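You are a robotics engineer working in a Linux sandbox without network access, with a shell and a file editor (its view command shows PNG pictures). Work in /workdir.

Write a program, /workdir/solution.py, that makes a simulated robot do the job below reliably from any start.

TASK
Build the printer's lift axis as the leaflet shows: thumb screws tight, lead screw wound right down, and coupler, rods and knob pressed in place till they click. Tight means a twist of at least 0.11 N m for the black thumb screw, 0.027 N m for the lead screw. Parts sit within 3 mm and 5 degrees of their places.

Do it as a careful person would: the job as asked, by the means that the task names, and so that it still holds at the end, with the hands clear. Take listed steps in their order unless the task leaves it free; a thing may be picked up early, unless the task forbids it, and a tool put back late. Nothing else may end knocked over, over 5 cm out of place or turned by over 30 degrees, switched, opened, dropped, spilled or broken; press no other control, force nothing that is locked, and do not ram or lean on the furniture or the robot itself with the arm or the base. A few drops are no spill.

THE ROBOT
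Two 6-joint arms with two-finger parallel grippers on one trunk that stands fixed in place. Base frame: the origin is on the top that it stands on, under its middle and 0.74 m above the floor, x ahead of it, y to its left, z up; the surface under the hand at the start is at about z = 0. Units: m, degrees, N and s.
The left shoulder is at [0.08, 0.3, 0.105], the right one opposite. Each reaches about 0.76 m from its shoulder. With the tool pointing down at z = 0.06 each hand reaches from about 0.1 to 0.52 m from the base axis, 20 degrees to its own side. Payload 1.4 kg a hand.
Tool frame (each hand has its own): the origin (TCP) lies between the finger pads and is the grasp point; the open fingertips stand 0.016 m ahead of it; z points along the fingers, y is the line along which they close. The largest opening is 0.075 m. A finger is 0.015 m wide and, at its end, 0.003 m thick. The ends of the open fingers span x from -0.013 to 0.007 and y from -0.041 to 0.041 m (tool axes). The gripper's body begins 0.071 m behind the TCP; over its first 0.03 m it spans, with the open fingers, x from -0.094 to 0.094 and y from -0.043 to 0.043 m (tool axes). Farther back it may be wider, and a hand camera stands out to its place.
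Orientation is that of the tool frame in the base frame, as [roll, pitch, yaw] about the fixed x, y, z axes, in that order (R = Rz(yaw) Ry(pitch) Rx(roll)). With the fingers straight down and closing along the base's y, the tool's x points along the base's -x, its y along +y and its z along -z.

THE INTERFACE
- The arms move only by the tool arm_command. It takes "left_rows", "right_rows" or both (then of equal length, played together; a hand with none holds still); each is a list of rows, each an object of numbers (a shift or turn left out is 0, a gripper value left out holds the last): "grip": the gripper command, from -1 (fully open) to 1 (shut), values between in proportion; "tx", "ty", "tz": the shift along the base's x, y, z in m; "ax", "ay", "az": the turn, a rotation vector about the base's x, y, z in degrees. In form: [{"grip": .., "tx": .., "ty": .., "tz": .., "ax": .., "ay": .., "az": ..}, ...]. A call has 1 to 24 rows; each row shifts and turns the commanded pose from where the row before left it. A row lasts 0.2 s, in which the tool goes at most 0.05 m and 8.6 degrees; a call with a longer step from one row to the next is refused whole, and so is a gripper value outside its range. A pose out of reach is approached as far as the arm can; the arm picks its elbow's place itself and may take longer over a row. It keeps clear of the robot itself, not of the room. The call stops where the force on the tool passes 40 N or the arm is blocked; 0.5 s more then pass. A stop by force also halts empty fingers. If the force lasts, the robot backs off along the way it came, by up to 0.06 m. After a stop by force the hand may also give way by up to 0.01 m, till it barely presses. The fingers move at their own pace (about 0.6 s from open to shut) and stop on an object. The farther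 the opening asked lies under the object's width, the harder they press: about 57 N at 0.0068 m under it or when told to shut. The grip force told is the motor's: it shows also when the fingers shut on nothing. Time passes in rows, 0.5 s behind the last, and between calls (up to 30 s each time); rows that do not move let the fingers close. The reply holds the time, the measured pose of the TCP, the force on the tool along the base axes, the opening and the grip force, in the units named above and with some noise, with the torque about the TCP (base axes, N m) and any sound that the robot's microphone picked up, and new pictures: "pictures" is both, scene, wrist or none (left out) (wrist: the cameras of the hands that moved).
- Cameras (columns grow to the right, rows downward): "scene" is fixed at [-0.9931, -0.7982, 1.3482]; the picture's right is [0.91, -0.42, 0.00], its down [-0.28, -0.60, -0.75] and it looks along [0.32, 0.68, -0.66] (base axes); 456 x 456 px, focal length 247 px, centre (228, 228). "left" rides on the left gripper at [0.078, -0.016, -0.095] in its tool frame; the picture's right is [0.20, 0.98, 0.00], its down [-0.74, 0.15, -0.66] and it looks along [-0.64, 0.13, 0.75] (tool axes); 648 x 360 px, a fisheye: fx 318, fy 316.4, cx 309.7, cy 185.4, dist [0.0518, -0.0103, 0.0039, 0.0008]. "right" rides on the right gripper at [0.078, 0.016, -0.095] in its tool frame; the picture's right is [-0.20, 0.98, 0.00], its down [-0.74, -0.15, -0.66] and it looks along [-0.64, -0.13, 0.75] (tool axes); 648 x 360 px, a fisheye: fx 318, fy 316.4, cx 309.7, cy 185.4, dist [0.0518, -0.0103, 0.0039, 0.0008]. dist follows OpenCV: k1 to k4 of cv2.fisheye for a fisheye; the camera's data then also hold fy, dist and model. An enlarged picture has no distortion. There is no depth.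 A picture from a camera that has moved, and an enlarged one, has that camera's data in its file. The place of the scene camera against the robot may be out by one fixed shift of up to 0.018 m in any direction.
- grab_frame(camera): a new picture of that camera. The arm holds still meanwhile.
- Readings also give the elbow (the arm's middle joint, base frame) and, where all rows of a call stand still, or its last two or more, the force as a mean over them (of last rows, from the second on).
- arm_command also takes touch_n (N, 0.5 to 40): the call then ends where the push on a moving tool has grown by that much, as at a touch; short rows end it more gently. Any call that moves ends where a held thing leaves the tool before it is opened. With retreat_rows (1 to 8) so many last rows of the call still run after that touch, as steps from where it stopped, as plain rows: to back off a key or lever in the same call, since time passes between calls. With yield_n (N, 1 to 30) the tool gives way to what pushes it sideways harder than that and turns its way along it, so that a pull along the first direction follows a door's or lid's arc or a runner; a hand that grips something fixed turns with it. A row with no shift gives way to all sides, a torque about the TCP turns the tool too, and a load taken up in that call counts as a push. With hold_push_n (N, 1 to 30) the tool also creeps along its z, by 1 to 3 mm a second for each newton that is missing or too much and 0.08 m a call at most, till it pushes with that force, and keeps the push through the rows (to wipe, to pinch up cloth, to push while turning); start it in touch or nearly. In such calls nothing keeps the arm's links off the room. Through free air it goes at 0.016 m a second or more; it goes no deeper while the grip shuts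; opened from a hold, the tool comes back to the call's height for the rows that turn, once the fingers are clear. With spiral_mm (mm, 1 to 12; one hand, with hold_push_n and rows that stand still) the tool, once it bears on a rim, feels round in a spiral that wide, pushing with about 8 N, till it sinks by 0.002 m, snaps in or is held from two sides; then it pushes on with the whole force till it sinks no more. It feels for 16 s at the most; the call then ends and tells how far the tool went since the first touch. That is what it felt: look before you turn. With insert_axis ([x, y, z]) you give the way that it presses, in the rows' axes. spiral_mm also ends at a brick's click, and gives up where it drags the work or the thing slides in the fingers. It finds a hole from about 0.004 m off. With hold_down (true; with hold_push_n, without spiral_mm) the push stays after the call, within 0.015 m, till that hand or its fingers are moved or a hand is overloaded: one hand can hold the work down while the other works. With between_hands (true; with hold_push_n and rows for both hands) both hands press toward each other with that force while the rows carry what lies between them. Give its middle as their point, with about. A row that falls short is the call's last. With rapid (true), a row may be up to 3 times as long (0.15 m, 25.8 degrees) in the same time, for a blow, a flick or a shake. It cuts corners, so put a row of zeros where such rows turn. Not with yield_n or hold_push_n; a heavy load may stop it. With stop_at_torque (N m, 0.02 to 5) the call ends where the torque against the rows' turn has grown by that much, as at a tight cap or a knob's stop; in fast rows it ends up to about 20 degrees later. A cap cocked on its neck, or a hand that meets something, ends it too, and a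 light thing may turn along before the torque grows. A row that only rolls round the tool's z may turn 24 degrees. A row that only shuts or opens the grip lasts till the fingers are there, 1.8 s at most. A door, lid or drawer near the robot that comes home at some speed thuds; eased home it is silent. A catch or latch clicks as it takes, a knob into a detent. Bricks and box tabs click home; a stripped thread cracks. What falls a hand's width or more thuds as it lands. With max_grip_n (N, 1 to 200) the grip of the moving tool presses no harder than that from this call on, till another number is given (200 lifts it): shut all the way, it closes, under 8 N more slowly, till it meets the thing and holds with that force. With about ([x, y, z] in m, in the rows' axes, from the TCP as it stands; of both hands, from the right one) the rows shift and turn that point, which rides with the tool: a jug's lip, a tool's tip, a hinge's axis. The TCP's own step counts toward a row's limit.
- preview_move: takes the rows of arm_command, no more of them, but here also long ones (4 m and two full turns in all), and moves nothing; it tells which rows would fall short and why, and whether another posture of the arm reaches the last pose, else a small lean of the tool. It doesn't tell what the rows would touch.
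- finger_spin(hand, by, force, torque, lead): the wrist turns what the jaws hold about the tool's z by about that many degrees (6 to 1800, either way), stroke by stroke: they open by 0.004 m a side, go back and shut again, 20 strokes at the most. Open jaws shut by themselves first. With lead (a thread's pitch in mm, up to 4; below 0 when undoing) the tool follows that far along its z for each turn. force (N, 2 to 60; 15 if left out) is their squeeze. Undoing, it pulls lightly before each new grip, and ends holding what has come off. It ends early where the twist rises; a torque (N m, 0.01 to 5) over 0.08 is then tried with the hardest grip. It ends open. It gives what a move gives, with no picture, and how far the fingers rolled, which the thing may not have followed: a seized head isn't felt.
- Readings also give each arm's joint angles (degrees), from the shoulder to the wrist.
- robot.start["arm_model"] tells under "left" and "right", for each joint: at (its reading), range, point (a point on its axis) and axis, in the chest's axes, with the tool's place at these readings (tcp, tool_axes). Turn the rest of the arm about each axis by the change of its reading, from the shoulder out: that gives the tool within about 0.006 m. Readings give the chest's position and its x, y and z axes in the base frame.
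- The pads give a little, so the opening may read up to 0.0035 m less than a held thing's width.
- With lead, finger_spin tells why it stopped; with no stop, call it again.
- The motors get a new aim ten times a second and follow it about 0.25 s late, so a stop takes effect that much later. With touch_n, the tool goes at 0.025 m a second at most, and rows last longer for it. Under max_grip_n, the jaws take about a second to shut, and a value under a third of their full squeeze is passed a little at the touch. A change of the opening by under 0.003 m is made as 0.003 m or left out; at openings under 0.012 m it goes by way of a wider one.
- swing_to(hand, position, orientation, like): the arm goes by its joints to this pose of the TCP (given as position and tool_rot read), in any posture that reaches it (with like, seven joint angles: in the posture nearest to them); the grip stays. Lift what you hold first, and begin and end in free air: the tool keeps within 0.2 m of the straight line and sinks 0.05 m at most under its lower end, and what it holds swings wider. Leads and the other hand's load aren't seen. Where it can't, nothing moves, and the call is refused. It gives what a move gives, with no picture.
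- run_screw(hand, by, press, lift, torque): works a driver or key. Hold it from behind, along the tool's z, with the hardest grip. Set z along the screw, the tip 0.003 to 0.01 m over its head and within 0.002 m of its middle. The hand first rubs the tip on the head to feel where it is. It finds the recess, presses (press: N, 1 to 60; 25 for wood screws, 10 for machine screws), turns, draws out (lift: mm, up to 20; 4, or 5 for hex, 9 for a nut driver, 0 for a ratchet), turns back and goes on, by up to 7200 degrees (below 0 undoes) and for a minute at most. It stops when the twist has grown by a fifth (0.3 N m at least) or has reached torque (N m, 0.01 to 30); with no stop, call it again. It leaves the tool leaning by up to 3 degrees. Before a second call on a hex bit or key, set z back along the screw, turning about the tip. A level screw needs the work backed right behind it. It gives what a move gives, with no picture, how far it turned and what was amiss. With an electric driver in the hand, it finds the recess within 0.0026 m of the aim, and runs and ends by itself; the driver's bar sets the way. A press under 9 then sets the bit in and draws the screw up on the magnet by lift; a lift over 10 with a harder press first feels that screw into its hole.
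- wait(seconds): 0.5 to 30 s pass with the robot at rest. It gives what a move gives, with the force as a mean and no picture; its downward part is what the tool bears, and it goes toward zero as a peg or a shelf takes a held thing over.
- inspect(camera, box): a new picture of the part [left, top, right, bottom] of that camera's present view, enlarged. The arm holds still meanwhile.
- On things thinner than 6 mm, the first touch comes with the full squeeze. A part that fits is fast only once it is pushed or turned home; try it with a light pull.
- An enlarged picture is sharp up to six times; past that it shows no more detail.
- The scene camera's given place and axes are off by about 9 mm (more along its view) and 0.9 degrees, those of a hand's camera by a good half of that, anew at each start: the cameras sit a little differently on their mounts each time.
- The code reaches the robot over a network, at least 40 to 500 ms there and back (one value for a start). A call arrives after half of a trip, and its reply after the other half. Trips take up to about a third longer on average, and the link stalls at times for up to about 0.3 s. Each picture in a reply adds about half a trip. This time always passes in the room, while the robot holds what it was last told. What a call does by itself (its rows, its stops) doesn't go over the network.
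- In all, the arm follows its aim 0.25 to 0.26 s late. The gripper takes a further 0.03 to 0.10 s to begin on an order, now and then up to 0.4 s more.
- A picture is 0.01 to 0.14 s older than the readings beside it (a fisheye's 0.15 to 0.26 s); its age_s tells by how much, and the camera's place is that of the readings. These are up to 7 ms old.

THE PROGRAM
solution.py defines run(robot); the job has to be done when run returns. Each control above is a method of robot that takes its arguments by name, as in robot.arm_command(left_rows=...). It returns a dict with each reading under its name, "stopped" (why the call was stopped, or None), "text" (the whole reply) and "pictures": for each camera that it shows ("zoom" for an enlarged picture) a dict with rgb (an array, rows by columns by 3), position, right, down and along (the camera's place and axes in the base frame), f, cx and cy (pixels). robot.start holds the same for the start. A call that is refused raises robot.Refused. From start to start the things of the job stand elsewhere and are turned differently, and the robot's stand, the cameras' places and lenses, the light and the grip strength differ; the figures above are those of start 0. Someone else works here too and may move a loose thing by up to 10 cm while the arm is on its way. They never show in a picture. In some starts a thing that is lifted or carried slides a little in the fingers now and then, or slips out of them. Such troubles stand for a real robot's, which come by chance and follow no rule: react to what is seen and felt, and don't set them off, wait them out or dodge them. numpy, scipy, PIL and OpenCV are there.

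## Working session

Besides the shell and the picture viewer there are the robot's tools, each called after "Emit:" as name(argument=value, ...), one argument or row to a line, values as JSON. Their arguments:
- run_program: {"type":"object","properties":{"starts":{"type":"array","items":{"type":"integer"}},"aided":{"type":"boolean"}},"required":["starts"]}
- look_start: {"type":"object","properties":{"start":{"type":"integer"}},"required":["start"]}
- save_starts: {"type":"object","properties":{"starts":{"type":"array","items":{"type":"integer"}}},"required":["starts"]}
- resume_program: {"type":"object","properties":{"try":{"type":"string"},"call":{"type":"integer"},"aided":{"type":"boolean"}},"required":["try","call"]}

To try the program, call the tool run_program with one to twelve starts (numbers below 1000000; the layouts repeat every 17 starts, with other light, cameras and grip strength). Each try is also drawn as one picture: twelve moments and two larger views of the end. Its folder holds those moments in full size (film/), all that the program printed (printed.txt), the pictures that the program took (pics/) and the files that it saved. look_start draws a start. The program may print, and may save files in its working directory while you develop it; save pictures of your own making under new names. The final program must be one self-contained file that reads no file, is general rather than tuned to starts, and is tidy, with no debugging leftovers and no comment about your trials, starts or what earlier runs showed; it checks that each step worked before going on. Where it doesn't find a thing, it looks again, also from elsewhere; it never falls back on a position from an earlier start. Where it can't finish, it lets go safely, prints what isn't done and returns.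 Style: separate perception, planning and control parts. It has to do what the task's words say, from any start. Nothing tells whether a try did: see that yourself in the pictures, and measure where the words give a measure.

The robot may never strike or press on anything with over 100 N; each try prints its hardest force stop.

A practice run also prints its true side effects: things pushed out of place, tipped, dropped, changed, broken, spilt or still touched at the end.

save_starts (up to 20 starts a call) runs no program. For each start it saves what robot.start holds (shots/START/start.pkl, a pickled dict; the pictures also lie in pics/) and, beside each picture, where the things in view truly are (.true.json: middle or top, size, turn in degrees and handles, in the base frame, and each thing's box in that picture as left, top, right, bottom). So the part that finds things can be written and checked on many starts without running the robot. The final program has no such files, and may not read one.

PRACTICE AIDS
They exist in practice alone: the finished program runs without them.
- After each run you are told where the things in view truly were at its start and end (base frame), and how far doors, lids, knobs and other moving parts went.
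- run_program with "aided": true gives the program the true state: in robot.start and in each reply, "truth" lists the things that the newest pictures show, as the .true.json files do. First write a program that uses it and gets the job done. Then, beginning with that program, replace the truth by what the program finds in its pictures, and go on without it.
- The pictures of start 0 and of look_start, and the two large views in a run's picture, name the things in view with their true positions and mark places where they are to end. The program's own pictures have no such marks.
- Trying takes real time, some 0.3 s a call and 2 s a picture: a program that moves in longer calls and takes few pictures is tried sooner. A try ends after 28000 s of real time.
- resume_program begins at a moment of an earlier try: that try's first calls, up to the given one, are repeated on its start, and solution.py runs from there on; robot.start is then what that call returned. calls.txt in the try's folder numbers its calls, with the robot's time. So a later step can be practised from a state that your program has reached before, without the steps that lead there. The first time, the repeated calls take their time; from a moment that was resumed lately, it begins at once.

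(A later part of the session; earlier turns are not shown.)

```bash
cd /workdir/dev; sed -n 278,316p src/j_find.py; cat src/i_skills.py
```

```text
            self.search(name)

    def chase(self, name):
        """Looks for a part that may have rolled, where it was and round about; true when it is found."""
        pose = self.belief.pose(name)
        try:
            return self.find_among(name, [pose])
        finally:
            if name not in self.belief.local:
                self.belief.put(name, 'base', pose, resting_doubts(name, pose)[-1])

    def search(self, name):
        """Finds a part anew, and with it the parts that it carries."""
        self.disturbed.add(name)
        if name not in self.belief.local:
            return self.scour(name, None, 0.065)
        last = self.belief.pose(name)
        riders = {rider: self.belief.local[rider] for rider in self.belief.parts() if self.belief.parent[rider] == name}
        tallest = max([0.065] + [apply(pose, top_of(rider))[2] for rider, pose in riders.items()])
        for part in (name, *riders):
            self.belief.forget(part)
        try:
            self.scour(name, apply(last, heart_of(name)) * [1, 1, 0], tallest)
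        finally:
            if name in ('foot', 'stand'):
                if name not in self.belief.local:
                    self.belief.put(name, 'base', last, resting_doubts(name, last)[1])
                self.belief.reframe(name, turn(Z, 180 * (self.belief.pose(name)[:3, 0] @ last[:3, 0] < 0)))
            for rider, pose in riders.items():
                self.belief.put(rider, name, pose, LOOSE_IN_HOLE)

    def scour(self, name, last, height):
        """Searches round the place where a part was last, then the whole table; the arms stay above its height."""
        clutter = self.planner.clutter
        try:
            for everywhere in (False, False, True) if last is not None else (True,):
                keep_off = [] if last is None else [Block(shift(*last), (*[0.12 + reach_of(name)] * 2, height), True)]
                if everywhere:
                    self.planner.clutter = clutter + keep_off + [Block(shift(0.3, 0, 0), (1, 1, 0.065))]


# Joint angles of the left arm, high above everything, from which its camera sees its side of the table.
SURVEY_POSTURES = np.array([[-24, -14, 93, 79, 15, -52], [-52, -26, 101, 77, 27, -58], [-28, 4, 68, 67, 28, -107],
                            [10, -30, 96, 77, 11, -71], [45, -35, 113, 75, 43, -101], [65, -5, 99, 71, 37, -105],
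                            [52, -1, 77, 83, -11, 103], [10, -36, 96, 82, -32, 105]], float)
UNSEEN = [Block(shift(0.3, 0, 0.09), (1, 1, 0.09)), Block(shift(0.68, 0, 0.14), (0.3, 1, 0.135))]


def pecks_for(name):
    """Small changes of a part's pose by which it is tried at a narrow place, in their order."""
    near, far = ([shift(radius * np.cos(a), radius * np.sin(a)) for a in np.radians([0, 180, 90, 270]) + radius / MM]
                 for radius in (1.3 * MM, 2.4 * MM))
    turns = [turn(Z, angle) for angle in (1.6, -1.6, 3, -3) if symmetry_of(name)]
    return [np.eye(4)] * 2 + turns[:2] + near + turns[2:] + far


class Hands:
    """What the two arms can do with the parts."""

    def __init__(self, link, belief, eyes, planner):
        self.link, self.belief, self.eyes, self.planner = link, belief, eyes, planner
        self.arms, self.hold = {hand: Arm(link, belief, hand) for hand in HANDS}, {}

    # ---- Getting about

    def travel(self, hand, q, berth=0.018):
        arm = self.arms[hand]
        space = self.planner.space(hand)
        for share in (1.0, 0.55, 0.25) if space.clearance(q)[0] > -0.005 else ():
            route = space.route(arm.joints(), q, share * berth)
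            if route is not None:
                self.belief.trodden[hand] = [*self.belief.trodden[hand][-20:], arm.joints(), *route]
                for posture in route:
                    arm.follow([posture], min(0.6 if self.belief.held_by(hand) else 1.0, 2 * share), rest=int(np.array_equal(posture, q)))
                return
        self.belief.unlucky[hand].append(q)
        raise NoWay(f'the {hand} arm finds no free way')

    def rise(self, hand):
        """Lifts a hand from where it stands at the start, clear of what may be between its fingers."""
        arm = self.arms[hand]
        start = arm.pose()
        outward = start[:2, 3] - shoulder(hand)[:2]
        plane, far = on_table(*shoulder(hand)[:2], heading(outward)), norm(outward)
        facing = turn(Z, yaw_of(start @ DOWN) - heading(outward)) @ DOWN
        for reach, height, tilt, pace in ((far, 0.14, 3, 0.5), (far - 0.01, 0.23, 23, 1), (min(far, 0.2), 0.23, 23, 1)):
            if start[2, 3] < 0.2:
                arm.glide(plane @ shift(reach, 0, height) @ turn(Y, -tilt) @ facing, pace=pace, rest=0)

    def assume(self, hand, posture):
        """Goes high above the table to a posture that is given for the left arm."""
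        offsets = self.belief.errors[hand][0]
        q = np.clip(mirrored(hand, posture), LOWEST + offsets + 3, HIGHEST + offsets - 3)
        if np.abs(q - self.arms[hand].joints()).max() > 6:
            self.travel(hand, q, 0.025)

    def park(self, hand):
        self.assume(hand, PARKED)

    def approach(self, hand, poses, opening=None):
        """Goes to the first of these tool poses, with the other arm out of the way of them all and empty fingers at some opening."""
        q = self.belief.solve(hand, np.array(poses))
        if np.isnan(q).any():
            raise Setback('a pose is out of reach')
        if opening:
            self.open_if_free(hand, opening)
        mine, other = self.planner.body(hand, q), self.planner.body(OTHER[hand])
        if (cdist(mine[0], other[0]) - mine[1][:, None] - other[1]).min() < 0.04:
            self.park(OTHER[hand])
        try:
            self.travel(hand, q[0])
        except NoWay:
            self.park(OTHER[hand])
            self.travel(hand, q[0])
        if opening:
            self.open_to(hand, opening)

    def take_post(self, hand, postures, costs):
        """Goes to the best of some postures that can be reached; tells whether there was one."""
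        for best in np.argsort(costs)[:4]:
            if self.planner.space(hand).route(self.arms[hand].joints(), postures[best]) is not None:
                self.travel(hand, postures[best])
                return True
        return False

    def watch(self, hand, target, others_postures, along=None):
        """Points a hand's camera at a spot, clear of where the other arm will work; tells whether it could."""
        self.open_if_free(hand)
        for way in (along, None) if along is not None else (None,):
            if self.take_post(hand, *self.planner.lookouts(hand, target, (0.22, 0.28, 0.35, 0.43), (20, 32, 45, 58), others_postures, along=way)):
                self.open_if_free(hand)
                return True
        return False

    # ---- Taking and leaving

    def open_to(self, hand, opening):
        if abs(self.arms[hand].opening() - opening) > 0.0025:
            self.arms[hand].grip(opening, 200)

    def open_if_free(self, hand, opening=FULL_OPENING):
        """Sets empty fingers to an opening if there is room; wide open they are out of their camera's view."""
        if self.planner.space(hand, opening=opening).clearance(self.arms[hand].joints())[0] > 0.008:
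            self.open_to(hand, opening)

    def take(self, name, move):
        arm, lift = self.arms[move.hand], self.planner.lift_for(name)
        self.grasp(name, move)
        arm.carry(WEIGHTS.get(kind_of(name), 0.2))
        arm.glide(moved(arm.pose(), lift * Z), pace=0.4)

    def grasp(self, name, move):
        hand, arm, hold, spin = move.hand, self.arms[move.hand], move.hold, move.spin
        for _ in range(4):
            self.belief.reframe(name, spin)
            planned, doubts = self.belief.pose(name) @ move.grasp, resting_doubts(name, self.belief.pose(name))
            self.approach(hand, [hold.backed(planned), planned], hold.width + hold.spare)
            seen = self.eyes.track([hand], name, doubts)
            if seen is False:
                raise Missing(name)
            goal = self.belief.pose(name) @ move.grasp
            if norm(goal[:3, 3] - planned[:3, 3]) < 0.008 and angle_between(goal[:3, 1], planned[:3, 1]) < 10:
                break
            spin = self.planner.boldly(self.planner.respin, name, move)
            if spin is None:
                raise Setback(f'the {name} has moved')
        else:
            raise Setback(f'the {name} does not lie still')
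        arm.glide(hold.backed(goal, 0.35), PINCH)
        if self.eyes.track([hand], name, doubts[:2] if is_lying(self.belief.pose(name)) or not seen else doubts[:1]) is False:
            arm.glide(hold.backed(goal), PINCH)
            raise Missing(name)
        self.close_on(hand, name, hold, move.grasp)

    def close_on(self, hand, name, hold, grasp):
        arm, goal = self.arms[hand], self.belief.pose(name) @ grasp
        arm.glide(goal, PINCH, pace=0.15)
        arm.settle(goal, PINCH, 0.0007)
        arm.grip(0.0, 200)
        TRACE('gripped', name=name, w=arm.opening(), miss=(arm.miss(goal, PINCH) * 1e3).round(1))
        self.hold[hand] = hold
        if not self.holds(hand):
            self.open_to(hand, hold.width + hold.spare)
            arm.glide(hold.backed(goal), PINCH)
            raise Missing(name)
        self.belief.hang(name, hand)
        self.belief.reframe(name, grasp @ inverse(squared(grasp)))
        grasp = squared(grasp)
        self.belief.loosen(name, carried(grasp, spread([0.5, 2, 0.3], [2, 1, 2], PINCH)))
        self.belief.constrain(hand, name, inverse(grasp), np.linalg.inv(carried(grasp, spread([99, 0.25, 99], [0.3, 99, 0.3], PINCH))))

    def holds(self, hand):
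        width = self.hold[hand].width
        return -min(0.0045, 0.6 * width) < self.arms[hand].opening() - width < 0.0012

    def let_go(self, hand, name, parent):
        arm = self.arms[hand]
        arm.grip(self.hold[hand].width + SPARE_TO_LEAVE, 200)
        self.belief.hang(name, parent)
        arm.carry(0.0)
        arm.glide(self.hold[hand].backed(arm.pose()))

    def review(self, hand, name):
        """Measures how a held part hangs in the fingers, with the other hand's camera too if that can be done."""
        pose, tool = self.belief.pose(name), self.arms[hand].pose()
        cameras = [OTHER[hand]] * self.watch(OTHER[hand], apply(pose, 0.02 * Z), (), tool[:3, 1]) + [hand]
        self.eyes.track_held(cameras, name, sliding_doubts(inverse(self.belief.local[name])), True)

    def dropped(self, hand):
        """The part that has slipped out of a hand, if any."""
        name = self.belief.held_by(hand)
        if name:
            self.link.call('wait', seconds=1.0)
            if self.arms[hand].opening() < 0.5 * self.hold[hand].width:
                self.belief.hang(name, 'base')
                self.arms[hand].carry(0.0)
                return name
        return None


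class NoWay(Setback):
    """An arm is hemmed in."""


class BadGrasp(Setback):
    """A part has to be set down and taken anew."""


class Missing(Setback):
    """A part is not where it was thought to be."""

    def __init__(self, name):
        super().__init__(f'the {name} is not where it was')
        self.name = name


def resting_doubts(name, pose):
    """By how much a part at rest may have shifted and turned about the vertical: a little, more, and more yet if it can roll."""
    if symmetry_of(name) or is_lying(pose):
        turns = np.array([0.02, 0.02, 1.0])
    else:
        turns = np.array([0.5, 0.5, 0.02]) if kind_of(name) in ('rod', 'lead screw', 'screw') else np.full(3, 0.02)
    level = inverse(pose) @ frame(origin=apply(pose, heart_of(name)))
    doubts = [carried(level, spread([size, size, 0.05], turns * size)) for size in (1.0, 6.0)]
    if can_roll(name, pose):
        doubts.append(carried(level @ turn(Z, heading(pose[:3, 2])), spread([6, 18, 0.05], turns * 14)))
    return doubts


def sliding_doubts(grasp):
    """By how much a part in this grasp may have slid and swung between the pads: a little, and much."""
    return [carried(grasp, spread([size, 0.15 * size, size], [0.2 * size, turned, 0.2 * size], PINCH)) + spread([0.01, 0.01, down], 0.01)
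            for size, turned, down in ((0.7, 1.4, 0.01), (3, 6, 5))]


class Fitting:
    """Brings one held part onto its seat, watched by both cameras."""

    def __init__(self, hands, hand, name, seat, in_place=False):
        self.hands, self.belief, self.eyes, self.link = hands, hands.belief, hands.eyes, hands.link
        self.hand, self.arm, self.name, self.seat = hand, hands.arms[hand], name, seat
        self.grasp, self.offset, self.cameras = inverse(self.belief.local[name]), np.eye(4), [hand]
        self.clicks = self.link.clicks
        if in_place:
            yaw = yaw_of(inverse(seat.pose) @ self.belief.relative(seat.parent, name)[0])
            self.goal, self.lowest = seat.pose @ turn(Z, yaw - (wrap(yaw, 360 / symmetry_of(name)) if symmetry_of(name) else 0)), 0.0
            return
        way = hands.planner.boldly(hands.planner.delivery, hand, name, seat, hands.hold[hand])
        if way is None:
            raise BadGrasp(f'the {name} cannot reach its place in this grasp')
        self.goal, self.lowest = seat.pose @ way[1], way[2]

    def place(self, height=0.0):
        """The pose that the part is to have at some height over its seat, shifted as its guides are there."""
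        pose, strays = moved(self.belief.pose(self.seat.parent) @ self.goal, height * Z), []
        for guide in self.seat.guides:
            level = np.clip(self.goal[2, 3] + height - SEATS[guide].pose[2, 3], 0, top_of(guide)[2])
            strays.append(apply(self.belief.pose(guide) - self.belief.pose('foot') @ SEATS[guide].pose, level * Z))
        return moved(pose, np.mean(strays, 0) * [1, 1, 0]) if strays else pose

    def tool(self, height):
        return self.place(height) @ self.offset @ inverse(self.belief.local[self.name])

    def tip(self):
        return self.belief.local[self.name][:3, 3]

    def height(self):
        return self.belief.pose(self.name)[2, 3] - self.place()[2, 3]

    def go(self, height, pace=0.4, **options):
        reply = self.arm.glide(self.tool(height), self.tip(), pace, **options)
        if not self.hands.holds(self.hand):
            raise Setback(f'the {self.name} is not in the fingers as it was')
        return reply

    def arrive(self):
        stations = [self.tool(height) for height in (self.seat.top + HOVER, self.lowest)]
        stations.append(self.hands.hold[self.hand].backed(stations[-1]))
        target = self.place()[:3, 3] + (self.seat.top + 0.006) * Z
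        along = stations[0][:3, 1] if is_long(self.name) else None
        postures = self.belief.solve(self.hand, np.array(stations))
        if (self.seat.parent != 'base' or is_long(self.name)) and self.hands.watch(OTHER[self.hand], target, postures, along):
            self.cameras.append(OTHER[self.hand])
        if len(self.belief.unlucky[self.hand]) < 5 and self.eyes.slippage(self.name) > 0.008:
            raise Setback(f'the {self.name} has slid down in the fingers')
        self.hands.approach(self.hand, stations)

    def look(self, wary=False):
        """Measures the seat and the part; one that has slid far in the fingers is planned for anew."""
        parent, setbacks = self.seat.parent, len(self.belief.unlucky[self.hand])
        if parent != 'base' and self.eyes.track(self.cameras[::-1], parent, resting_doubts(parent, np.eye(4))) is False:
            raise Missing(parent)
        for guide in self.seat.guides:
            self.eyes.track(self.cameras, guide, [spread([0.2, 0.2, 0.05], [0.1, 0.1, 0.3 * bool(symmetry_of(guide))])])
        cameras = self.cameras[::-1] if is_long(self.name) else self.cameras
        sure = self.eyes.track_held(cameras, self.name, sliding_doubts(self.grasp), wary or setbacks > 0)
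        slide = self.grasp @ self.belief.local[self.name]
        if parent != 'base' and setbacks < 5 and not (sure and norm(slide[:3, 3]) < 0.006 and lean_of(slide) < 4):
            raise Setback(f'the {self.name} has slid in the fingers')

    def enter(self, entry):
        """Feels the part past a narrow place; a round one, which can't jam, is also given a light push."""
        depth = min(0.006, entry - self.lowest + 0.003)
        for attempt, offset in enumerate(pecks_for(self.name)):
            if attempt:
                self.go(entry + 0.005)
            if attempt < 2 and entry == self.seat.top or attempt == 1:
                self.look(attempt > 0)
            self.offset = offset
            self.go(entry + 0.004, 0.25)
            if self.arm.settle(self.tool(entry + 0.002), self.tip()) > 0.005:
                break
            for push in (0.0, 4.0) if attempt and not symmetry_of(self.name) else (0.0,):
                self.go(entry - depth, 0.12, push=push)
                TRACE('enter', name=self.name, attempt=attempt, push=push, past=(entry - self.height()) * 1e3, F=self.link.force(self.hand))
                if self.height() < entry - min(0.003, entry - self.lowest - 0.001):
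                    return
        raise Setback(f'the {self.name} does not go in')

    def lower(self):
        """Brings the part down to where it is let go; where that fails, it is drawn out again."""
        try:
            if not len(self.seat.entries):
                self.look()
                self.go(self.lowest + 0.006)
                self.arm.settle(self.tool(self.lowest + 0.004), self.tip())
            for entry in self.seat.entries[self.seat.entries > self.lowest]:
                self.enter(entry)
            floor = max(self.lowest, self.seat.rest)
            self.go(floor + 0.002, 0.3, push=0.0)
            self.go(floor - 0.002 * (self.lowest <= self.seat.rest), 0.15, push=0.0)
            TRACE('lowered', name=self.name, height=self.height() * 1e3, floor=floor * 1e3, F=self.link.force(self.hand), lat=(self.arm.miss(self.tool(floor), self.tip())[:2] * 1e3).round(1))
            aside = norm(self.arm.miss(self.tool(floor), self.tip())[:2]) * (self.seat.parent != 'base')
            if self.height() > max(floor, self.seat.rest + self.seat.fall) + 0.006 or aside > 0.005:
                raise Setback(f'the {self.name} sticks above its place')
        except Setback:
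            if self.hands.holds(self.hand):
                self.arm.glide(moved(self.arm.pose(), max(0.001, self.seat.top + HOVER - self.height()) * Z), pace=0.3)
            raise

    def stir(self):
        """Moves the part about on its seat by a little, and leaves it in the middle."""
        self.look()
        height = self.height()
        for self.offset in pecks_for(self.name)[1:8] + [np.eye(4)]:
            self.go(height, 0.2, push=0.0, rest=2)

    def clicked(self):
        return self.link.clicks > self.clicks

    def press(self):
        """Pushes harder step by step till the part clicks."""
        for push in np.arange(4, min(34, strongest_push(self.hand, self.arm.joints())), 3):
            if self.clicked() or self.go(self.height(), 0.25, push=push, rest=2)['stopped']:
                break
            TRACE('press', push=push, height=self.height() * 1e3, F=self.link.force(self.hand), lat=(self.arm.miss(self.tool(0), self.tip())[:2] * 1e3).round(1))
        self.go(self.height(), 0.4, push=0.0)

    def release(self):
        """Lets the part go, and notes where it should now lie."""
        try:
            self.hands.let_go(self.hand, self.name, self.seat.parent)
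        finally:
            pose = moved(self.goal, self.seat.rest * (not self.clicked()) * Z)
            doubt = spread([0.7, 0.7, 2], [1, 1, 0.01 + bool(symmetry_of(self.name))])
            self.belief.put(self.name, self.seat.parent, pose, doubt if self.seat.parent != 'base' else 4 * resting_doubts(self.name, pose)[0])


class Winding:
    """Turns a screw home stroke by stroke."""

    def __init__(self, hands, name):
        self.hands, self.belief, self.eyes, self.link = hands, hands.belief, hands.eyes, hands.link
        self.name, self.thread = name, SEATS[name].thread
        plan = hands.planner.strokes(name, SEATS[name])
        if plan is None:
            raise Setback(f'no hand can turn the {name}')
        self.hand, self.grasp, self.angles, self.door = plan
        self.arm, self.cameras, self.strokes = hands.arms[self.hand], [self.hand], 0
        self.opening = self.thread.hold.width + self.thread.hold.spare
        hands.hold[self.hand] = self.thread.hold

    def __enter__(self):
        stations = [self.thread.hold.backed(self.tool(self.door))] + [self.tool(angle) for angle in self.angles[::3]]
        target = apply(self.tool(self.door), PINCH)
        if self.hands.watch(OTHER[self.hand], target, self.belief.solve(self.hand, np.array(stations))):
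            self.cameras.append(OTHER[self.hand])
        self.hands.approach(self.hand, stations, self.opening)
        self.look()
        self.arm.glide(self.tool(self.door), PINCH)
        return self

    def __exit__(self, *_):
        self.hands.open_to(self.hand, self.opening)
        self.swing(self.door)
        self.arm.glide(self.thread.hold.backed(self.arm.pose()))

    def height(self):
        return self.hands.planner.misfit(self.name)[0][2]

    def tool(self, angle, sunk=0.0):
        above = max(0.0, self.height() - self.thread.follow) + sunk
        pinch = apply(self.grasp, PINCH)[2] * Z
        return frame(origin=apply(self.belief.pose(self.name), pinch - above * Z) - pinch) @ turn(Z, angle) @ self.grasp

    def angle(self):
        middle = self.angles.mean()
        return middle + wrap(yaw_of(self.arm.pose() @ inverse(self.grasp)) - middle)

    def look(self):
        if self.eyes.track(self.cameras, 'foot', resting_doubts('foot', np.eye(4))) is False:
            raise Missing('foot')
        doubts = [spread([0.05, 0.05, size], 0.01) for size in ((0.01,) if is_long(self.name) else (0.6, 4.0))]
        if self.eyes.track(self.cameras, self.name, doubts) is False:
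            raise Missing(self.name)

    def arc(self, end):
        start = self.angle()
        return np.linspace(start, end, 2 + int(abs(end - start) / 10))[1:]

    def swing(self, end):
        self.arm.follow(self.arm.postures([self.tool(angle) for angle in self.arc(end)]))

    def stroke(self, **options):
        """Takes a new grip and turns; gives the angle, and whether something stopped it."""
        self.swing(self.angles[0])
        self.strokes += 1
        if self.strokes % 3 == 0:
            self.look()
        self.arm.settle(self.tool(self.angles[0]), PINCH, 0.0008, 3)
        self.arm.grip(0.0, self.thread.squeeze)
        if not self.hands.holds(self.hand):
            raise Missing(self.name)
        start, angles = self.angle(), self.arc(self.angles[-1])
        sinks = np.minimum(self.thread.pitch * (start - angles) / 360, max(0.0, self.height() + 0.001))
        reply = self.arm.follow(self.arm.postures([self.tool(*aim) for aim in zip(angles, sinks)]), 0.9, push=0.5, **options)
        turned = start - self.angle()
        self.belief.reframe(self.name, shift(z=-min(sinks[-1], self.thread.pitch * turned / 360)))
        TRACE('stroke', name=self.name, height=self.height() * 1e3, turned=turned, twist=self.link.readings[self.hand + '_moment'][2], F=self.link.force(self.hand), miss=(self.arm.miss(self.tool(self.angle()), PINCH) * 1e3).round(1))
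        self.arm.glide(self.tool(self.angle() + 2), PINCH, push=0.0, rest=0)
        self.arm.grip(self.opening, 200)
        return turned, reply['stopped']

    def degrees_left(self):
        return 360 * max(0.0, self.height()) / self.thread.pitch

    def till_stopped(self, times):
        """Winds till the twist has ended so many strokes in a row early, the last one at once if it is to be tight."""
        allowance, stops, arc = 1.5 * self.degrees_left() + 2000, 0, np.ptp(self.angles)
        while allowance > 0:
            turned, stopped = self.stroke(stop_at_torque=self.thread.twist)
            stops, allowance = stops + 1 if stopped and turned < 0.85 * arc else 0, allowance - max(turned, 60)
            if stops >= times + 3 or stops >= times and self.height() < 0.002 and (times == 1 or turned < 15):
                return
        raise Setback(f'the {self.name} does not come tight')

    def till_slipping(self):
        """Winds all the way down and on, with the fingers slipping on the screw, which they do at more than its twist."""
        left = self.degrees_left() + 420
        while left > 0:
            left -= max(self.stroke()[0], 20)


def seat_at(x, y, z, yaw=0.0):
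    return shift(x * MM, y * MM, z * MM) @ turn(Z, yaw)


THUMB_THREAD = Thread(0.8, Hold(17, (28, 29.5), spare=9), squeeze=45, twist=0.15, follow=6)
LEAD_THREAD = Thread(8, Hold(8, (128, 120, 112, 104), spare=14, way_out=SIDEWAYS), squeeze=30)
SEATS = {
    'motor': Seat(seat_at(0, 0, 8), [20]),
    'strap': Seat(seat_at(0, 0, 46, 90), [22, 2], ['motor']),
    'screw 1': Seat(seat_at(0, POST_Y, 36.7), [17.5], ['strap'], rest=5.3, fall=5, thread=THUMB_THREAD),
    'screw 2': Seat(seat_at(0, -POST_Y, 36.7), [17.5], ['strap'], rest=5.3, fall=5, thread=THUMB_THREAD),
    'coupler': Seat(seat_at(0, 0, 57.5), [10.5], ['motor'], rest=2, push=16),
    'rod 1': Seat(seat_at(ROD_X, 0, 8), [20], rest=2, push=20),
    'rod 2': Seat(seat_at(-ROD_X, 0, 8), [20], rest=2, push=20),
    'sleeve 1': Seat(seat_at(ROD_X, 0, 28), [150], ['rod 1'], fall=46),
    'sleeve 2': Seat(seat_at(-ROD_X, 0, 28), [150], ['rod 2'], fall=46),
    'carriage': Seat(seat_at(0, 0, 88), [90], ['rod 1', 'rod 2'], fall=46),
    'bushing 1': Seat(seat_at(ROD_X, 0, 89), [89], ['rod 1'], rest=15, fall=10),
    'bushing 2': Seat(seat_at(-ROD_X, 0, 89), [89], ['rod 2'], rest=15, fall=10),
    'lead screw': Seat(seat_at(0, 0, 70.5), [37.5], ['carriage'], rest=32, thread=LEAD_THREAD),
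    'top block': Seat(seat_at(0, 0, 166), [39.5, 12], ['rod 1', 'rod 2', 'lead screw'], fall=5),
    'knob': Seat(seat_at(0, 0, 193.5), [12], ['lead screw'], rest=2, push=16),
}
```

```bash
cd /workdir/dev; cat src/h_control.py; cat src/f_map.py
```

```text
# ======================================================================================
# Control
# ======================================================================================

class Setback(Exception):
    """Something did not go as planned; the step may be tried again."""


class Link:
    """Talks to the robot and keeps its newest readings."""

    def __init__(self, robot, belief):
        self.robot, self.belief = robot, belief
        self.readings, self.clicks = {}, 0
        self.take(robot.start)

    def take(self, reply):
        self.readings.update(reply)
        self.clicks += any(line.startswith('heard') and ('snap' in line or 'click' in line) for line in reply['text'].splitlines())
        for hand in HANDS:
            if hand + '_position' in reply:
                q = solve_joints(hand, self.read_pose(hand))
                coarse = joints_of(hand, reply[hand + '_joint angles'])
                self.belief.note_joints(hand, q if np.abs(q - coarse).max() < 0.5 else coarse)
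        return reply

    def call(self, control, **arguments):
        try:
            reply = getattr(self.robot, control)(**arguments)
        except self.robot.Refused as refusal:
            self.heed(str(refusal))
            raise Setback(f'{control} was refused: {refusal}') from refusal
        self.heed(reply['text'])
        TRACE('call', control=control, arguments=arguments, reply=reply)
        return self.take(reply)

    def heed(self, text):
        """Keeps farther from the robot itself once its guard has stepped in."""
        self.belief.shyness = min(0.012, self.belief.shyness + 0.003 * ("robot's body" in text or 'other arm' in text))

    def picture(self, hand, box=None):
        if box is None:
            return self.call('grab_frame', camera=hand)['pictures'][hand]
        return self.call('inspect', camera=hand, box=box)['pictures']['zoom']

    def read_pose(self, hand):
        axes = Rotation.from_euler('xyz', self.readings[hand + '_tool_rot'], degrees=True).as_matrix()
        return frame(axes, self.readings[hand + '_position'])

    def opening(self, hand):
        return self.readings[hand + '_gripper_width']

    def force(self, hand):
        return np.array(self.readings[hand + '_wrist_force'])

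    def clock(self):
        return self.readings['clock']


def row_between(A, B):
    shift_, turn_ = B[:3, 3] - A[:3, 3], np.degrees(to_twist(frame(B[:3, :3] @ A[:3, :3].T))[3:])
    return dict(zip(('tx', 'ty', 'tz', 'ax', 'ay', 'az'), map(float, np.r_[shift_, turn_])))


def grip_for(opening):
    return float(np.clip(1 - opening / 0.0378, -1, 1)) if opening < FULL_OPENING - 0.001 else -1.0


class Arm:
    """Moves one hand to true poses.

    The joints are springs with friction, so each is aimed ahead by its slack and by what the load
    and the wanted push bend it."""

    USUAL_SLACK = np.array([0.2, 0.3, 0.45, 0.38, 0.36, 0.4])
    USUAL_TRAIL = np.array([0.0, 0.17, -0.3, 0.12, -0.1, 0.0])

    def __init__(self, link, belief, hand):
        self.link, self.belief, self.hand = link, belief, hand
        self.aim = belief.reading[hand].copy()
        self.trail, self.slack = self.USUAL_TRAIL.copy(), self.USUAL_SLACK.copy()
        self.weight, self.push, self.astray = 0.0, 0.0, False

    def joints(self):
        return self.belief.true_joints(self.hand)

    def pose(self):
        return self.belief.pose(self.hand)

    def opening(self):
        return self.link.opening(self.hand)

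    def carry(self, weight):
        self.weight = self.belief.load[self.hand] = weight

    def send(self, aims, grip=None, rest=0, **options):
        """Plays one row for each aim of the joints; gives the last reply."""
        poses = tool_at(self.hand, np.vstack([self.aim, aims]))
        rows = [row_between(A, B) for A, B in zip(poses, poses[1:])] + [{} for _ in range(rest)]
        if grip is not None:
            rows[0]['grip'] = grip
        for first in range(0, len(rows), 24):
            reply = self.link.call('arm_command', **{self.hand + '_rows': rows[first:first + 24]}, **options)
            if 'out of reach' in reply['text']:
                self.find_aim()
                return {**reply, 'stopped': 'a pose was out of reach'}
            if reply['stopped']:
                self.lose_aim()
                return reply
        self.aim = aims[-1].copy()
        return reply

    def lose_aim(self):
        self.aim, self.push = self.belief.reading[self.hand].copy(), 0.0
        self.belief.load[self.hand] = self.weight

    def find_aim(self):
        """Sets the motors' aim to where the arm stands; if the robot refuses that here, it is done after the next move."""
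        self.lose_aim()
        place, orientation, joints = (self.link.readings[self.hand + key] for key in ('_position', '_tool_rot', '_joint angles'))
        try:
            self.link.call('swing_to', hand=self.hand, position=place, orientation=orientation, like=joints)
            self.astray = False
        except Setback:
            self.astray = True

    def follow(self, path, pace=1.0, grip=None, rest=1, push=None, **options):
        """Goes through true postures from where the arm stands.

        A push (N, downward) is given where the hand touches something."""
        path = np.vstack([self.joints(), path])
        start = self.belief.reading[self.hand]
        fine = np.linspace(0, len(path) - 1, max(40, 4 * len(path)))
        path = np.c_[tuple(np.interp(fine, np.arange(len(path)), joint) for joint in path.T)]
        ahead = path[np.minimum(np.arange(len(path)) + 10, len(path) - 1)]
        behind = path[np.maximum(np.arange(len(path)) - (30 if len(fine) == 40 else 10), 0)]
        way = np.where(np.abs(ahead - behind) > 0.025, np.sign(ahead - behind), 0.0)
        pushes = np.interp(np.arange(len(path)), [0, 39], [self.push, push or 0.0])
        self.push = push or 0.0
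        self.belief.load[self.hand] = self.weight - self.push
        readings = self.belief.readings_for(self.hand, path, np.where(way == 0, self.belief.play[self.hand], way))
        bend = yielding(self.hand, path, self.weight - pushes)
        aims = np.clip(readings + self.trail + way * self.slack - bend, LOWEST - [0, 0, 20, 0, 0, 0], HIGHEST)
        reply = self.send(self.paced(aims, pace), grip, rest, **options)
        if push is None:
            if reply['stopped']:
                raise Setback(f'the {self.hand} arm stopped: {reply["stopped"]}')
            if self.astray:
                self.find_aim()
            else:
                self.learn_friction(way[-1], self.belief.reading[self.hand] - start, readings[-1] - start)
        return reply

    def paced(self, aims, pace):
        """Picks the aims that make rows of even length, with a gentle start and end."""
        aims = np.vstack([np.linspace(self.aim, aims[0], 12), aims[1:]])
        poses = tool_at(self.hand, aims)
        steps = np.linalg.norm(np.diff(poses[:, :3, 3], axis=0), axis=1) / 0.042
        turns = np.linalg.norm(np.diff(poses[:, :3, :3], axis=0), axis=(1, 2)) / np.sqrt(2) / np.radians(7.4)
        rows = np.r_[0, np.cumsum(np.maximum(steps, turns) / pace + 1e-9)]
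        count = int(np.ceil(rows[-1]))
        lengths = np.r_[0.6, np.ones(count - 1), 0.4] if rows[-1] > 0.6 else np.ones(1)
        marks = np.cumsum(lengths) / lengths.sum() * rows[-1]
        return np.c_[tuple(np.interp(marks, rows, joint) for joint in aims.T)]

    def learn_friction(self, way, went, asked):
        short = np.clip(asked - went, -0.7, 0.7)
        stuck = np.abs(went) < 0.05
        short = np.where(stuck, way * np.minimum(np.abs(asked), 0.15), short)
        self.trail = np.clip(self.trail + 0.3 * short, self.USUAL_TRAIL - 1.2, self.USUAL_TRAIL + 1.2)
        self.slack = np.clip(self.slack + 0.05 * way * short, 0.3 * self.USUAL_SLACK, 2 * self.USUAL_SLACK)

    def line(self, goal, point=(0, 0, 0)):
        """Postures that carry a point of the tool straight to where it lies at the goal pose."""
        at = shift(*point)
        A, B = self.pose() @ at, goal @ at
        twist = to_twist(inverse(A) @ B)
        count = 1 + int(max(norm(twist[:3]) / 0.006, np.degrees(norm(twist[3:])) / 3))
        return self.postures([between(A, B, share) @ inverse(at) for share in np.arange(1, count + 1) / count])

    def postures(self, poses):
        path = self.belief.solve(self.hand, np.array(poses))
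        beyond = np.maximum(LOWEST - path, path - HIGHEST) + self.belief.errors[self.hand][0] * np.sign(-path)
        if not (beyond < 3).all() or np.abs(np.diff(np.vstack([self.joints(), path]), axis=0)).max() > 40:
            raise Setback('a pose is out of reach')
        return path

    def glide(self, goal, point=(0, 0, 0), pace=0.5, **options):
        return self.follow(self.line(goal, point), pace, **options)

    def miss(self, goal, point):
        return apply(self.pose(), point) - apply(goal, point)

    def settle(self, goal, point=(0, 0, 0), within=0.0005, tries=10):
        """Corrects the pose till a point of the tool is over its place; gives the sideways miss, inf if the tool is held up."""
        for attempt in range(tries):
            miss = self.miss(goal, point)
            TRACE('settle', miss=(miss * 1e3).round(1), dq=(self.joints() - self.belief.solve(self.hand, goal)).round(2))
            if attempt > 1 and miss[2] > 0.005:
                return np.inf
            if norm(miss * [1, 1, 0.4]) < within * (1 + 0.1 * attempt) and norm(to_twist(inverse(goal) @ self.pose())[3:]) < 0.015:
                break
            self.glide(goal, point, rest=0)
        TRACE('settled', q=self.belief.reading[self.hand], F=self.link.force(self.hand))
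        return norm(self.miss(goal, point)[:2])

    def grip(self, opening, force=None):
        limit = {} if force is None else {'max_grip_n': force}
        return self.link.call('arm_command', **{self.hand + '_rows': [{'grip': grip_for(opening)}]}, **limit)


def shades(view):
    """For each pixel of a wide picture, how much it looks like the table's wood and like each material."""
    tones = view.tones(view.smooth)
    red, blue, light = np.moveaxis(tones, -1, 0)
    woody = step(0.085 - np.abs(red), 0.02) * step(0.1 - np.abs(blue), 0.025) * step(0.13 - blue + red, 0.025)
    light = light - np.percentile(light[woody >= min(0.5, woody.max())], 65)
    found = {colour: likeness(colour, tones) for colour in ('teal', 'blue', 'gold')}
    warm, redder = likeness('red', tones), step(blue + 0.2, 0.08)
    plain = np.clip(1 - warm - sum(found.values()), 0, 1)
    dark, neutral = step(-0.75 - light, 0.15), step(blue - red - 0.12, 0.03)
    return {**found, 'red': warm * redder, 'orange': warm * (1 - redder), 'wood': woody * step(light + 0.95, 0.12),
            'dark': plain * dark, 'white': plain * neutral * step(light + 0.45, 0.1), 'grey': plain * np.maximum(neutral, dark)}


class TableMap:
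    """What several wide pictures agree on, over a grid on the table."""

    CELL = 0.0025

    def __init__(self, belief, shots, known):
        low, high = (-0.04, -0.62), (0.68, 0.62)
        self.low, self.views, self.levels = np.array(low), [], {}
        self.grid = np.stack(np.meshgrid(*(np.arange(a, b, self.CELL) for a, b in zip(low, high)), indexing='ij'), -1)
        for shot in shots:
            to_camera = inverse(belief.camera_then(shot.hand, *shot.readings[shot.hand][:2])[0])
            maps = shades(shot.view)
            seen = self.open_pixels(belief, shot, to_camera, known)
            self.views.append((shot.view, to_camera, np.stack([255 * seen * m for m in (1, *maps.values())], -1).astype(np.uint8)))
        self.colours = list(maps)

    @staticmethod
    def open_pixels(belief, shot, to_camera, known):
        """The pixels of a shot that neither the robot nor a known part covers."""
        view, seen = shot.view, np.ones(shot.view.rgb.shape[:2], np.uint8)

        def cover(points):
            if (points[:, 2] > 0.01).all():
                ways = (points[:, None] + np.linspace(0, 1, 4)[:, None, None, None] * (points - points[:, None])).reshape(-1, 3)
                cv2.fillConvexPoly(seen, cv2.convexHull(np.rint(view.project(ways)).astype(np.int32)), 0)

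        for hand in HANDS:
            frames = to_camera @ belief.camera_then(hand, *shot.readings[hand][:2])[1]
            for side, first in itertools.product((-1, 1), range(len(FINGER_SECTIONS) - 1)):
                cover(apply(frames[6], finger_corners(shot.readings[hand][2], side, FINGER_SECTIONS[first:first + 2])))
            centres, radii = arm_balls(frames, hand_balls(hand))
            first = len(hand_balls(hand)) * (hand == shot.hand)
            for centre, radius in zip(centres[first:], radii[first:]):
                cover(centre + 1.25 * radius * BALL_POINTS)
        for name in known:
            for solid in shape_of(name):
                rim = solid.outline[::max(1, len(solid.outline) // 9)]
                cover(apply(to_camera @ belief.pose(name), [(*p, z) for p in rim for z in (solid.z0, solid.z1)]))
        return cv2.erode(seen, np.ones((5, 5), np.uint8)).astype(np.float32)

    def votes(self, points):
        """For points in the room: in how many pictures each is seen, and in how many it has each colour."""
        total = 0.0
        for view, to_camera, layers in self.views:
            local = apply(to_camera, points)
            pixels = np.rint(view.project(local)).astype(int)
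            usable = view.holds(pixels, 1) & (local[..., 2] > 0.04)
            weight = usable * np.clip((0.75 - np.linalg.norm(local, axis=-1)) / 0.25, 0, 1)
            pixels *= usable[..., None]
            total = total + (weight / 255)[..., None].astype(np.float32) * layers[pixels[..., 1], pixels[..., 0]]
        return total[..., 0], dict(zip(self.colours, np.moveaxis(total[..., 1:], -1, 0)))

    def level(self, height):
        height = round(height / 0.004) * 0.004
        if height not in self.levels:
            self.levels[height] = self.votes(np.dstack([self.grid, np.full(self.grid.shape[:2], height)]))
        return self.levels[height]

    def candidates(self, name, rests, least_merit):
        """Merits and poses of the places where a part may rest in one of some ways, best first."""
        main, best = main_solid(name), np.zeros(self.grid.shape[:2], np.float32)
        broad = [solid for solid in shape_of(name) if np.ptp(solid.outline[:, 0]) > 0.8 * np.ptp(main.outline[:, 0])]
        poses, choice = [], np.zeros(best.shape, int)
        for rest in rests:
            low, high = np.sort(apply(rest, np.outer([broad[0].z0, broad[-1].z1], Z))[:, 2])
            top = apply(rest, corners_of([main]))[:, 2].max() if symmetry_of(name) else 0.0 if is_lying(rest) else high
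            height = max(top - 0.005, high - 0.005, (low + high) / 2)
            seen, votes = self.level(height)
            own = sum(votes[colour] for colour in LOOKS.get(kind_of(name), [main.colour])) / (seen + 0.3)
            bare = np.minimum(1, (votes['wood'] + 0.2) / (0.4 * seen + 0.2))
            for yaw in yaws_of(name, rest, 7.5 if main.z1 - main.z0 > 0.1 or symmetry_of(name) else 22.5):
                inside, ring = self.stencil(name, turn(Z, yaw) @ rest, height)
                merit = cv2.filter2D(own, -1, inside - 0.7 * ring) + 0.6 * (cv2.filter2D(bare, -1, ring) - 1)
                choice[merit > best], best = len(poses), np.maximum(best, merit)
                poses.append(turn(Z, yaw) @ rest)
        peaks = np.argwhere((best > least_merit) & (best == cv2.dilate(best, np.ones((11, 11)))))
        found = [(float(best[i, j]), shift(*self.grid[i, j]) @ poses[choice[i, j]]) for i, j in peaks]
        return sorted(found, key=lambda candidate: -candidate[0])

    def stencil(self, name, pose, height):
        """Weights for the cells within a part's main body, and for a ring round the part."""
        cells = int((reach_of(name) + 0.01) / self.CELL)
        span = self.CELL * np.arange(-cells, cells + 1)
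        points = np.array(list(itertools.product(span, span, [height])))
        blocks = blocks_of(name, pose)
        inside = np.min([block.distance(points) for block in blocks], 0) < -0.001
        gap = np.min([block.distance(np.c_[points[:, :2], np.full(len(points), block.pose[2, 3])]) for block in blocks], 0)
        return [(mask / mask.sum()).reshape(len(span), -1).astype(np.float32) for mask in (inside, (gap > 0.003) & (gap < 0.009))]

    def ends(self):
        """Where the table ends to the right and to the left."""
        seen, votes = self.level(0.004)
        wood = (votes['wood'] > 0.3 * seen)[np.abs(self.grid[:, 0, 0] - 0.22) < 0.12]
        return self.grid[0, wood.mean(0) > 0.3, 1][[0, -1]]

    def heights(self):
        """How high things may stand on each cell: till a picture shows wood through the room above it; and how high they are hollow."""
        seen, votes = self.level(0.004)
        wood, (first, last) = votes['wood'] > 0.3 * seen, self.ends()
        within = (first + 0.025 < self.grid[..., 1]) & (self.grid[..., 1] < last - 0.025)
        standing = ((seen > 0.9) | (self.grid[..., 0] > 0.56)) & ~wood & within
        standing = cv2.morphologyEx(standing.astype(np.uint8), cv2.MORPH_OPEN, np.ones((3, 3))) > 0
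        heights = 0.012 * standing
        for height in np.arange(0.012, 0.28, 0.01):
            count, colours = self.votes(np.c_[self.grid[standing], np.full(standing.sum(), height)])
            blind = (count < 0.5) & (self.grid[standing][:, 0] < 0.35)
            standing[standing] = (colours['wood'] < np.maximum(0.7, 0.2 * count)) & ~blind
            heights[standing] = height + 0.01
        limits, hollows = self.leaflet_slopes(heights > 0)
        return np.minimum(cv2.morphologyEx(heights, cv2.MORPH_CLOSE, np.ones((5, 5))), limits), hollows

    def leaflet_slopes(self, covered):
        """The greatest height on each cell that the leaflets have, which lean back from their front edges,
        and the height up to which they are hollow at their open sides."""
        seen, votes = self.level(0.004)
        limits, hollows = np.full(covered.shape, np.inf), np.zeros(covered.shape)
        paper = cv2.morphologyEx(covered.astype(np.uint8), cv2.MORPH_OPEN, np.ones((31, 31)))
        count, labels = cv2.connectedComponents(paper)
        for label in range(1, count):
            sheet = labels == label
            if votes['white'][sheet].sum() > 0.4 * seen[sheet].sum():
                sheet = covered & (cv2.dilate(sheet.astype(np.uint8), np.ones((9, 41))) > 0)
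                fronts = np.where(sheet, self.grid[..., 0], 9.0).min(0)
                behind = self.grid[..., 0] - cv2.erode(fronts, np.ones((21, 1)))[:, 0]
                limits[sheet] = np.maximum(0.02, 0.03 + 2.4 * behind)[sheet]
                sides = sheet & (cv2.erode(cv2.dilate(sheet.astype(np.uint8), np.ones((1, 11))), np.ones((1, 81))) == 0)
                hollows[sides] = 1.96 * behind[sides] - 0.03
        return limits, hollows


LOOKS = {'motor': ['grey'], 'stand': ['grey'], 'rod': ['grey'], 'lead screw': ['grey'], 'carriage': ['orange', 'red', 'gold'],
         'strap': ['orange', 'red']}
BALL_POINTS = unit([p for p in itertools.product((-1, 0, 1), repeat=3) if sum(map(abs, p)) in (1, 3)])
```

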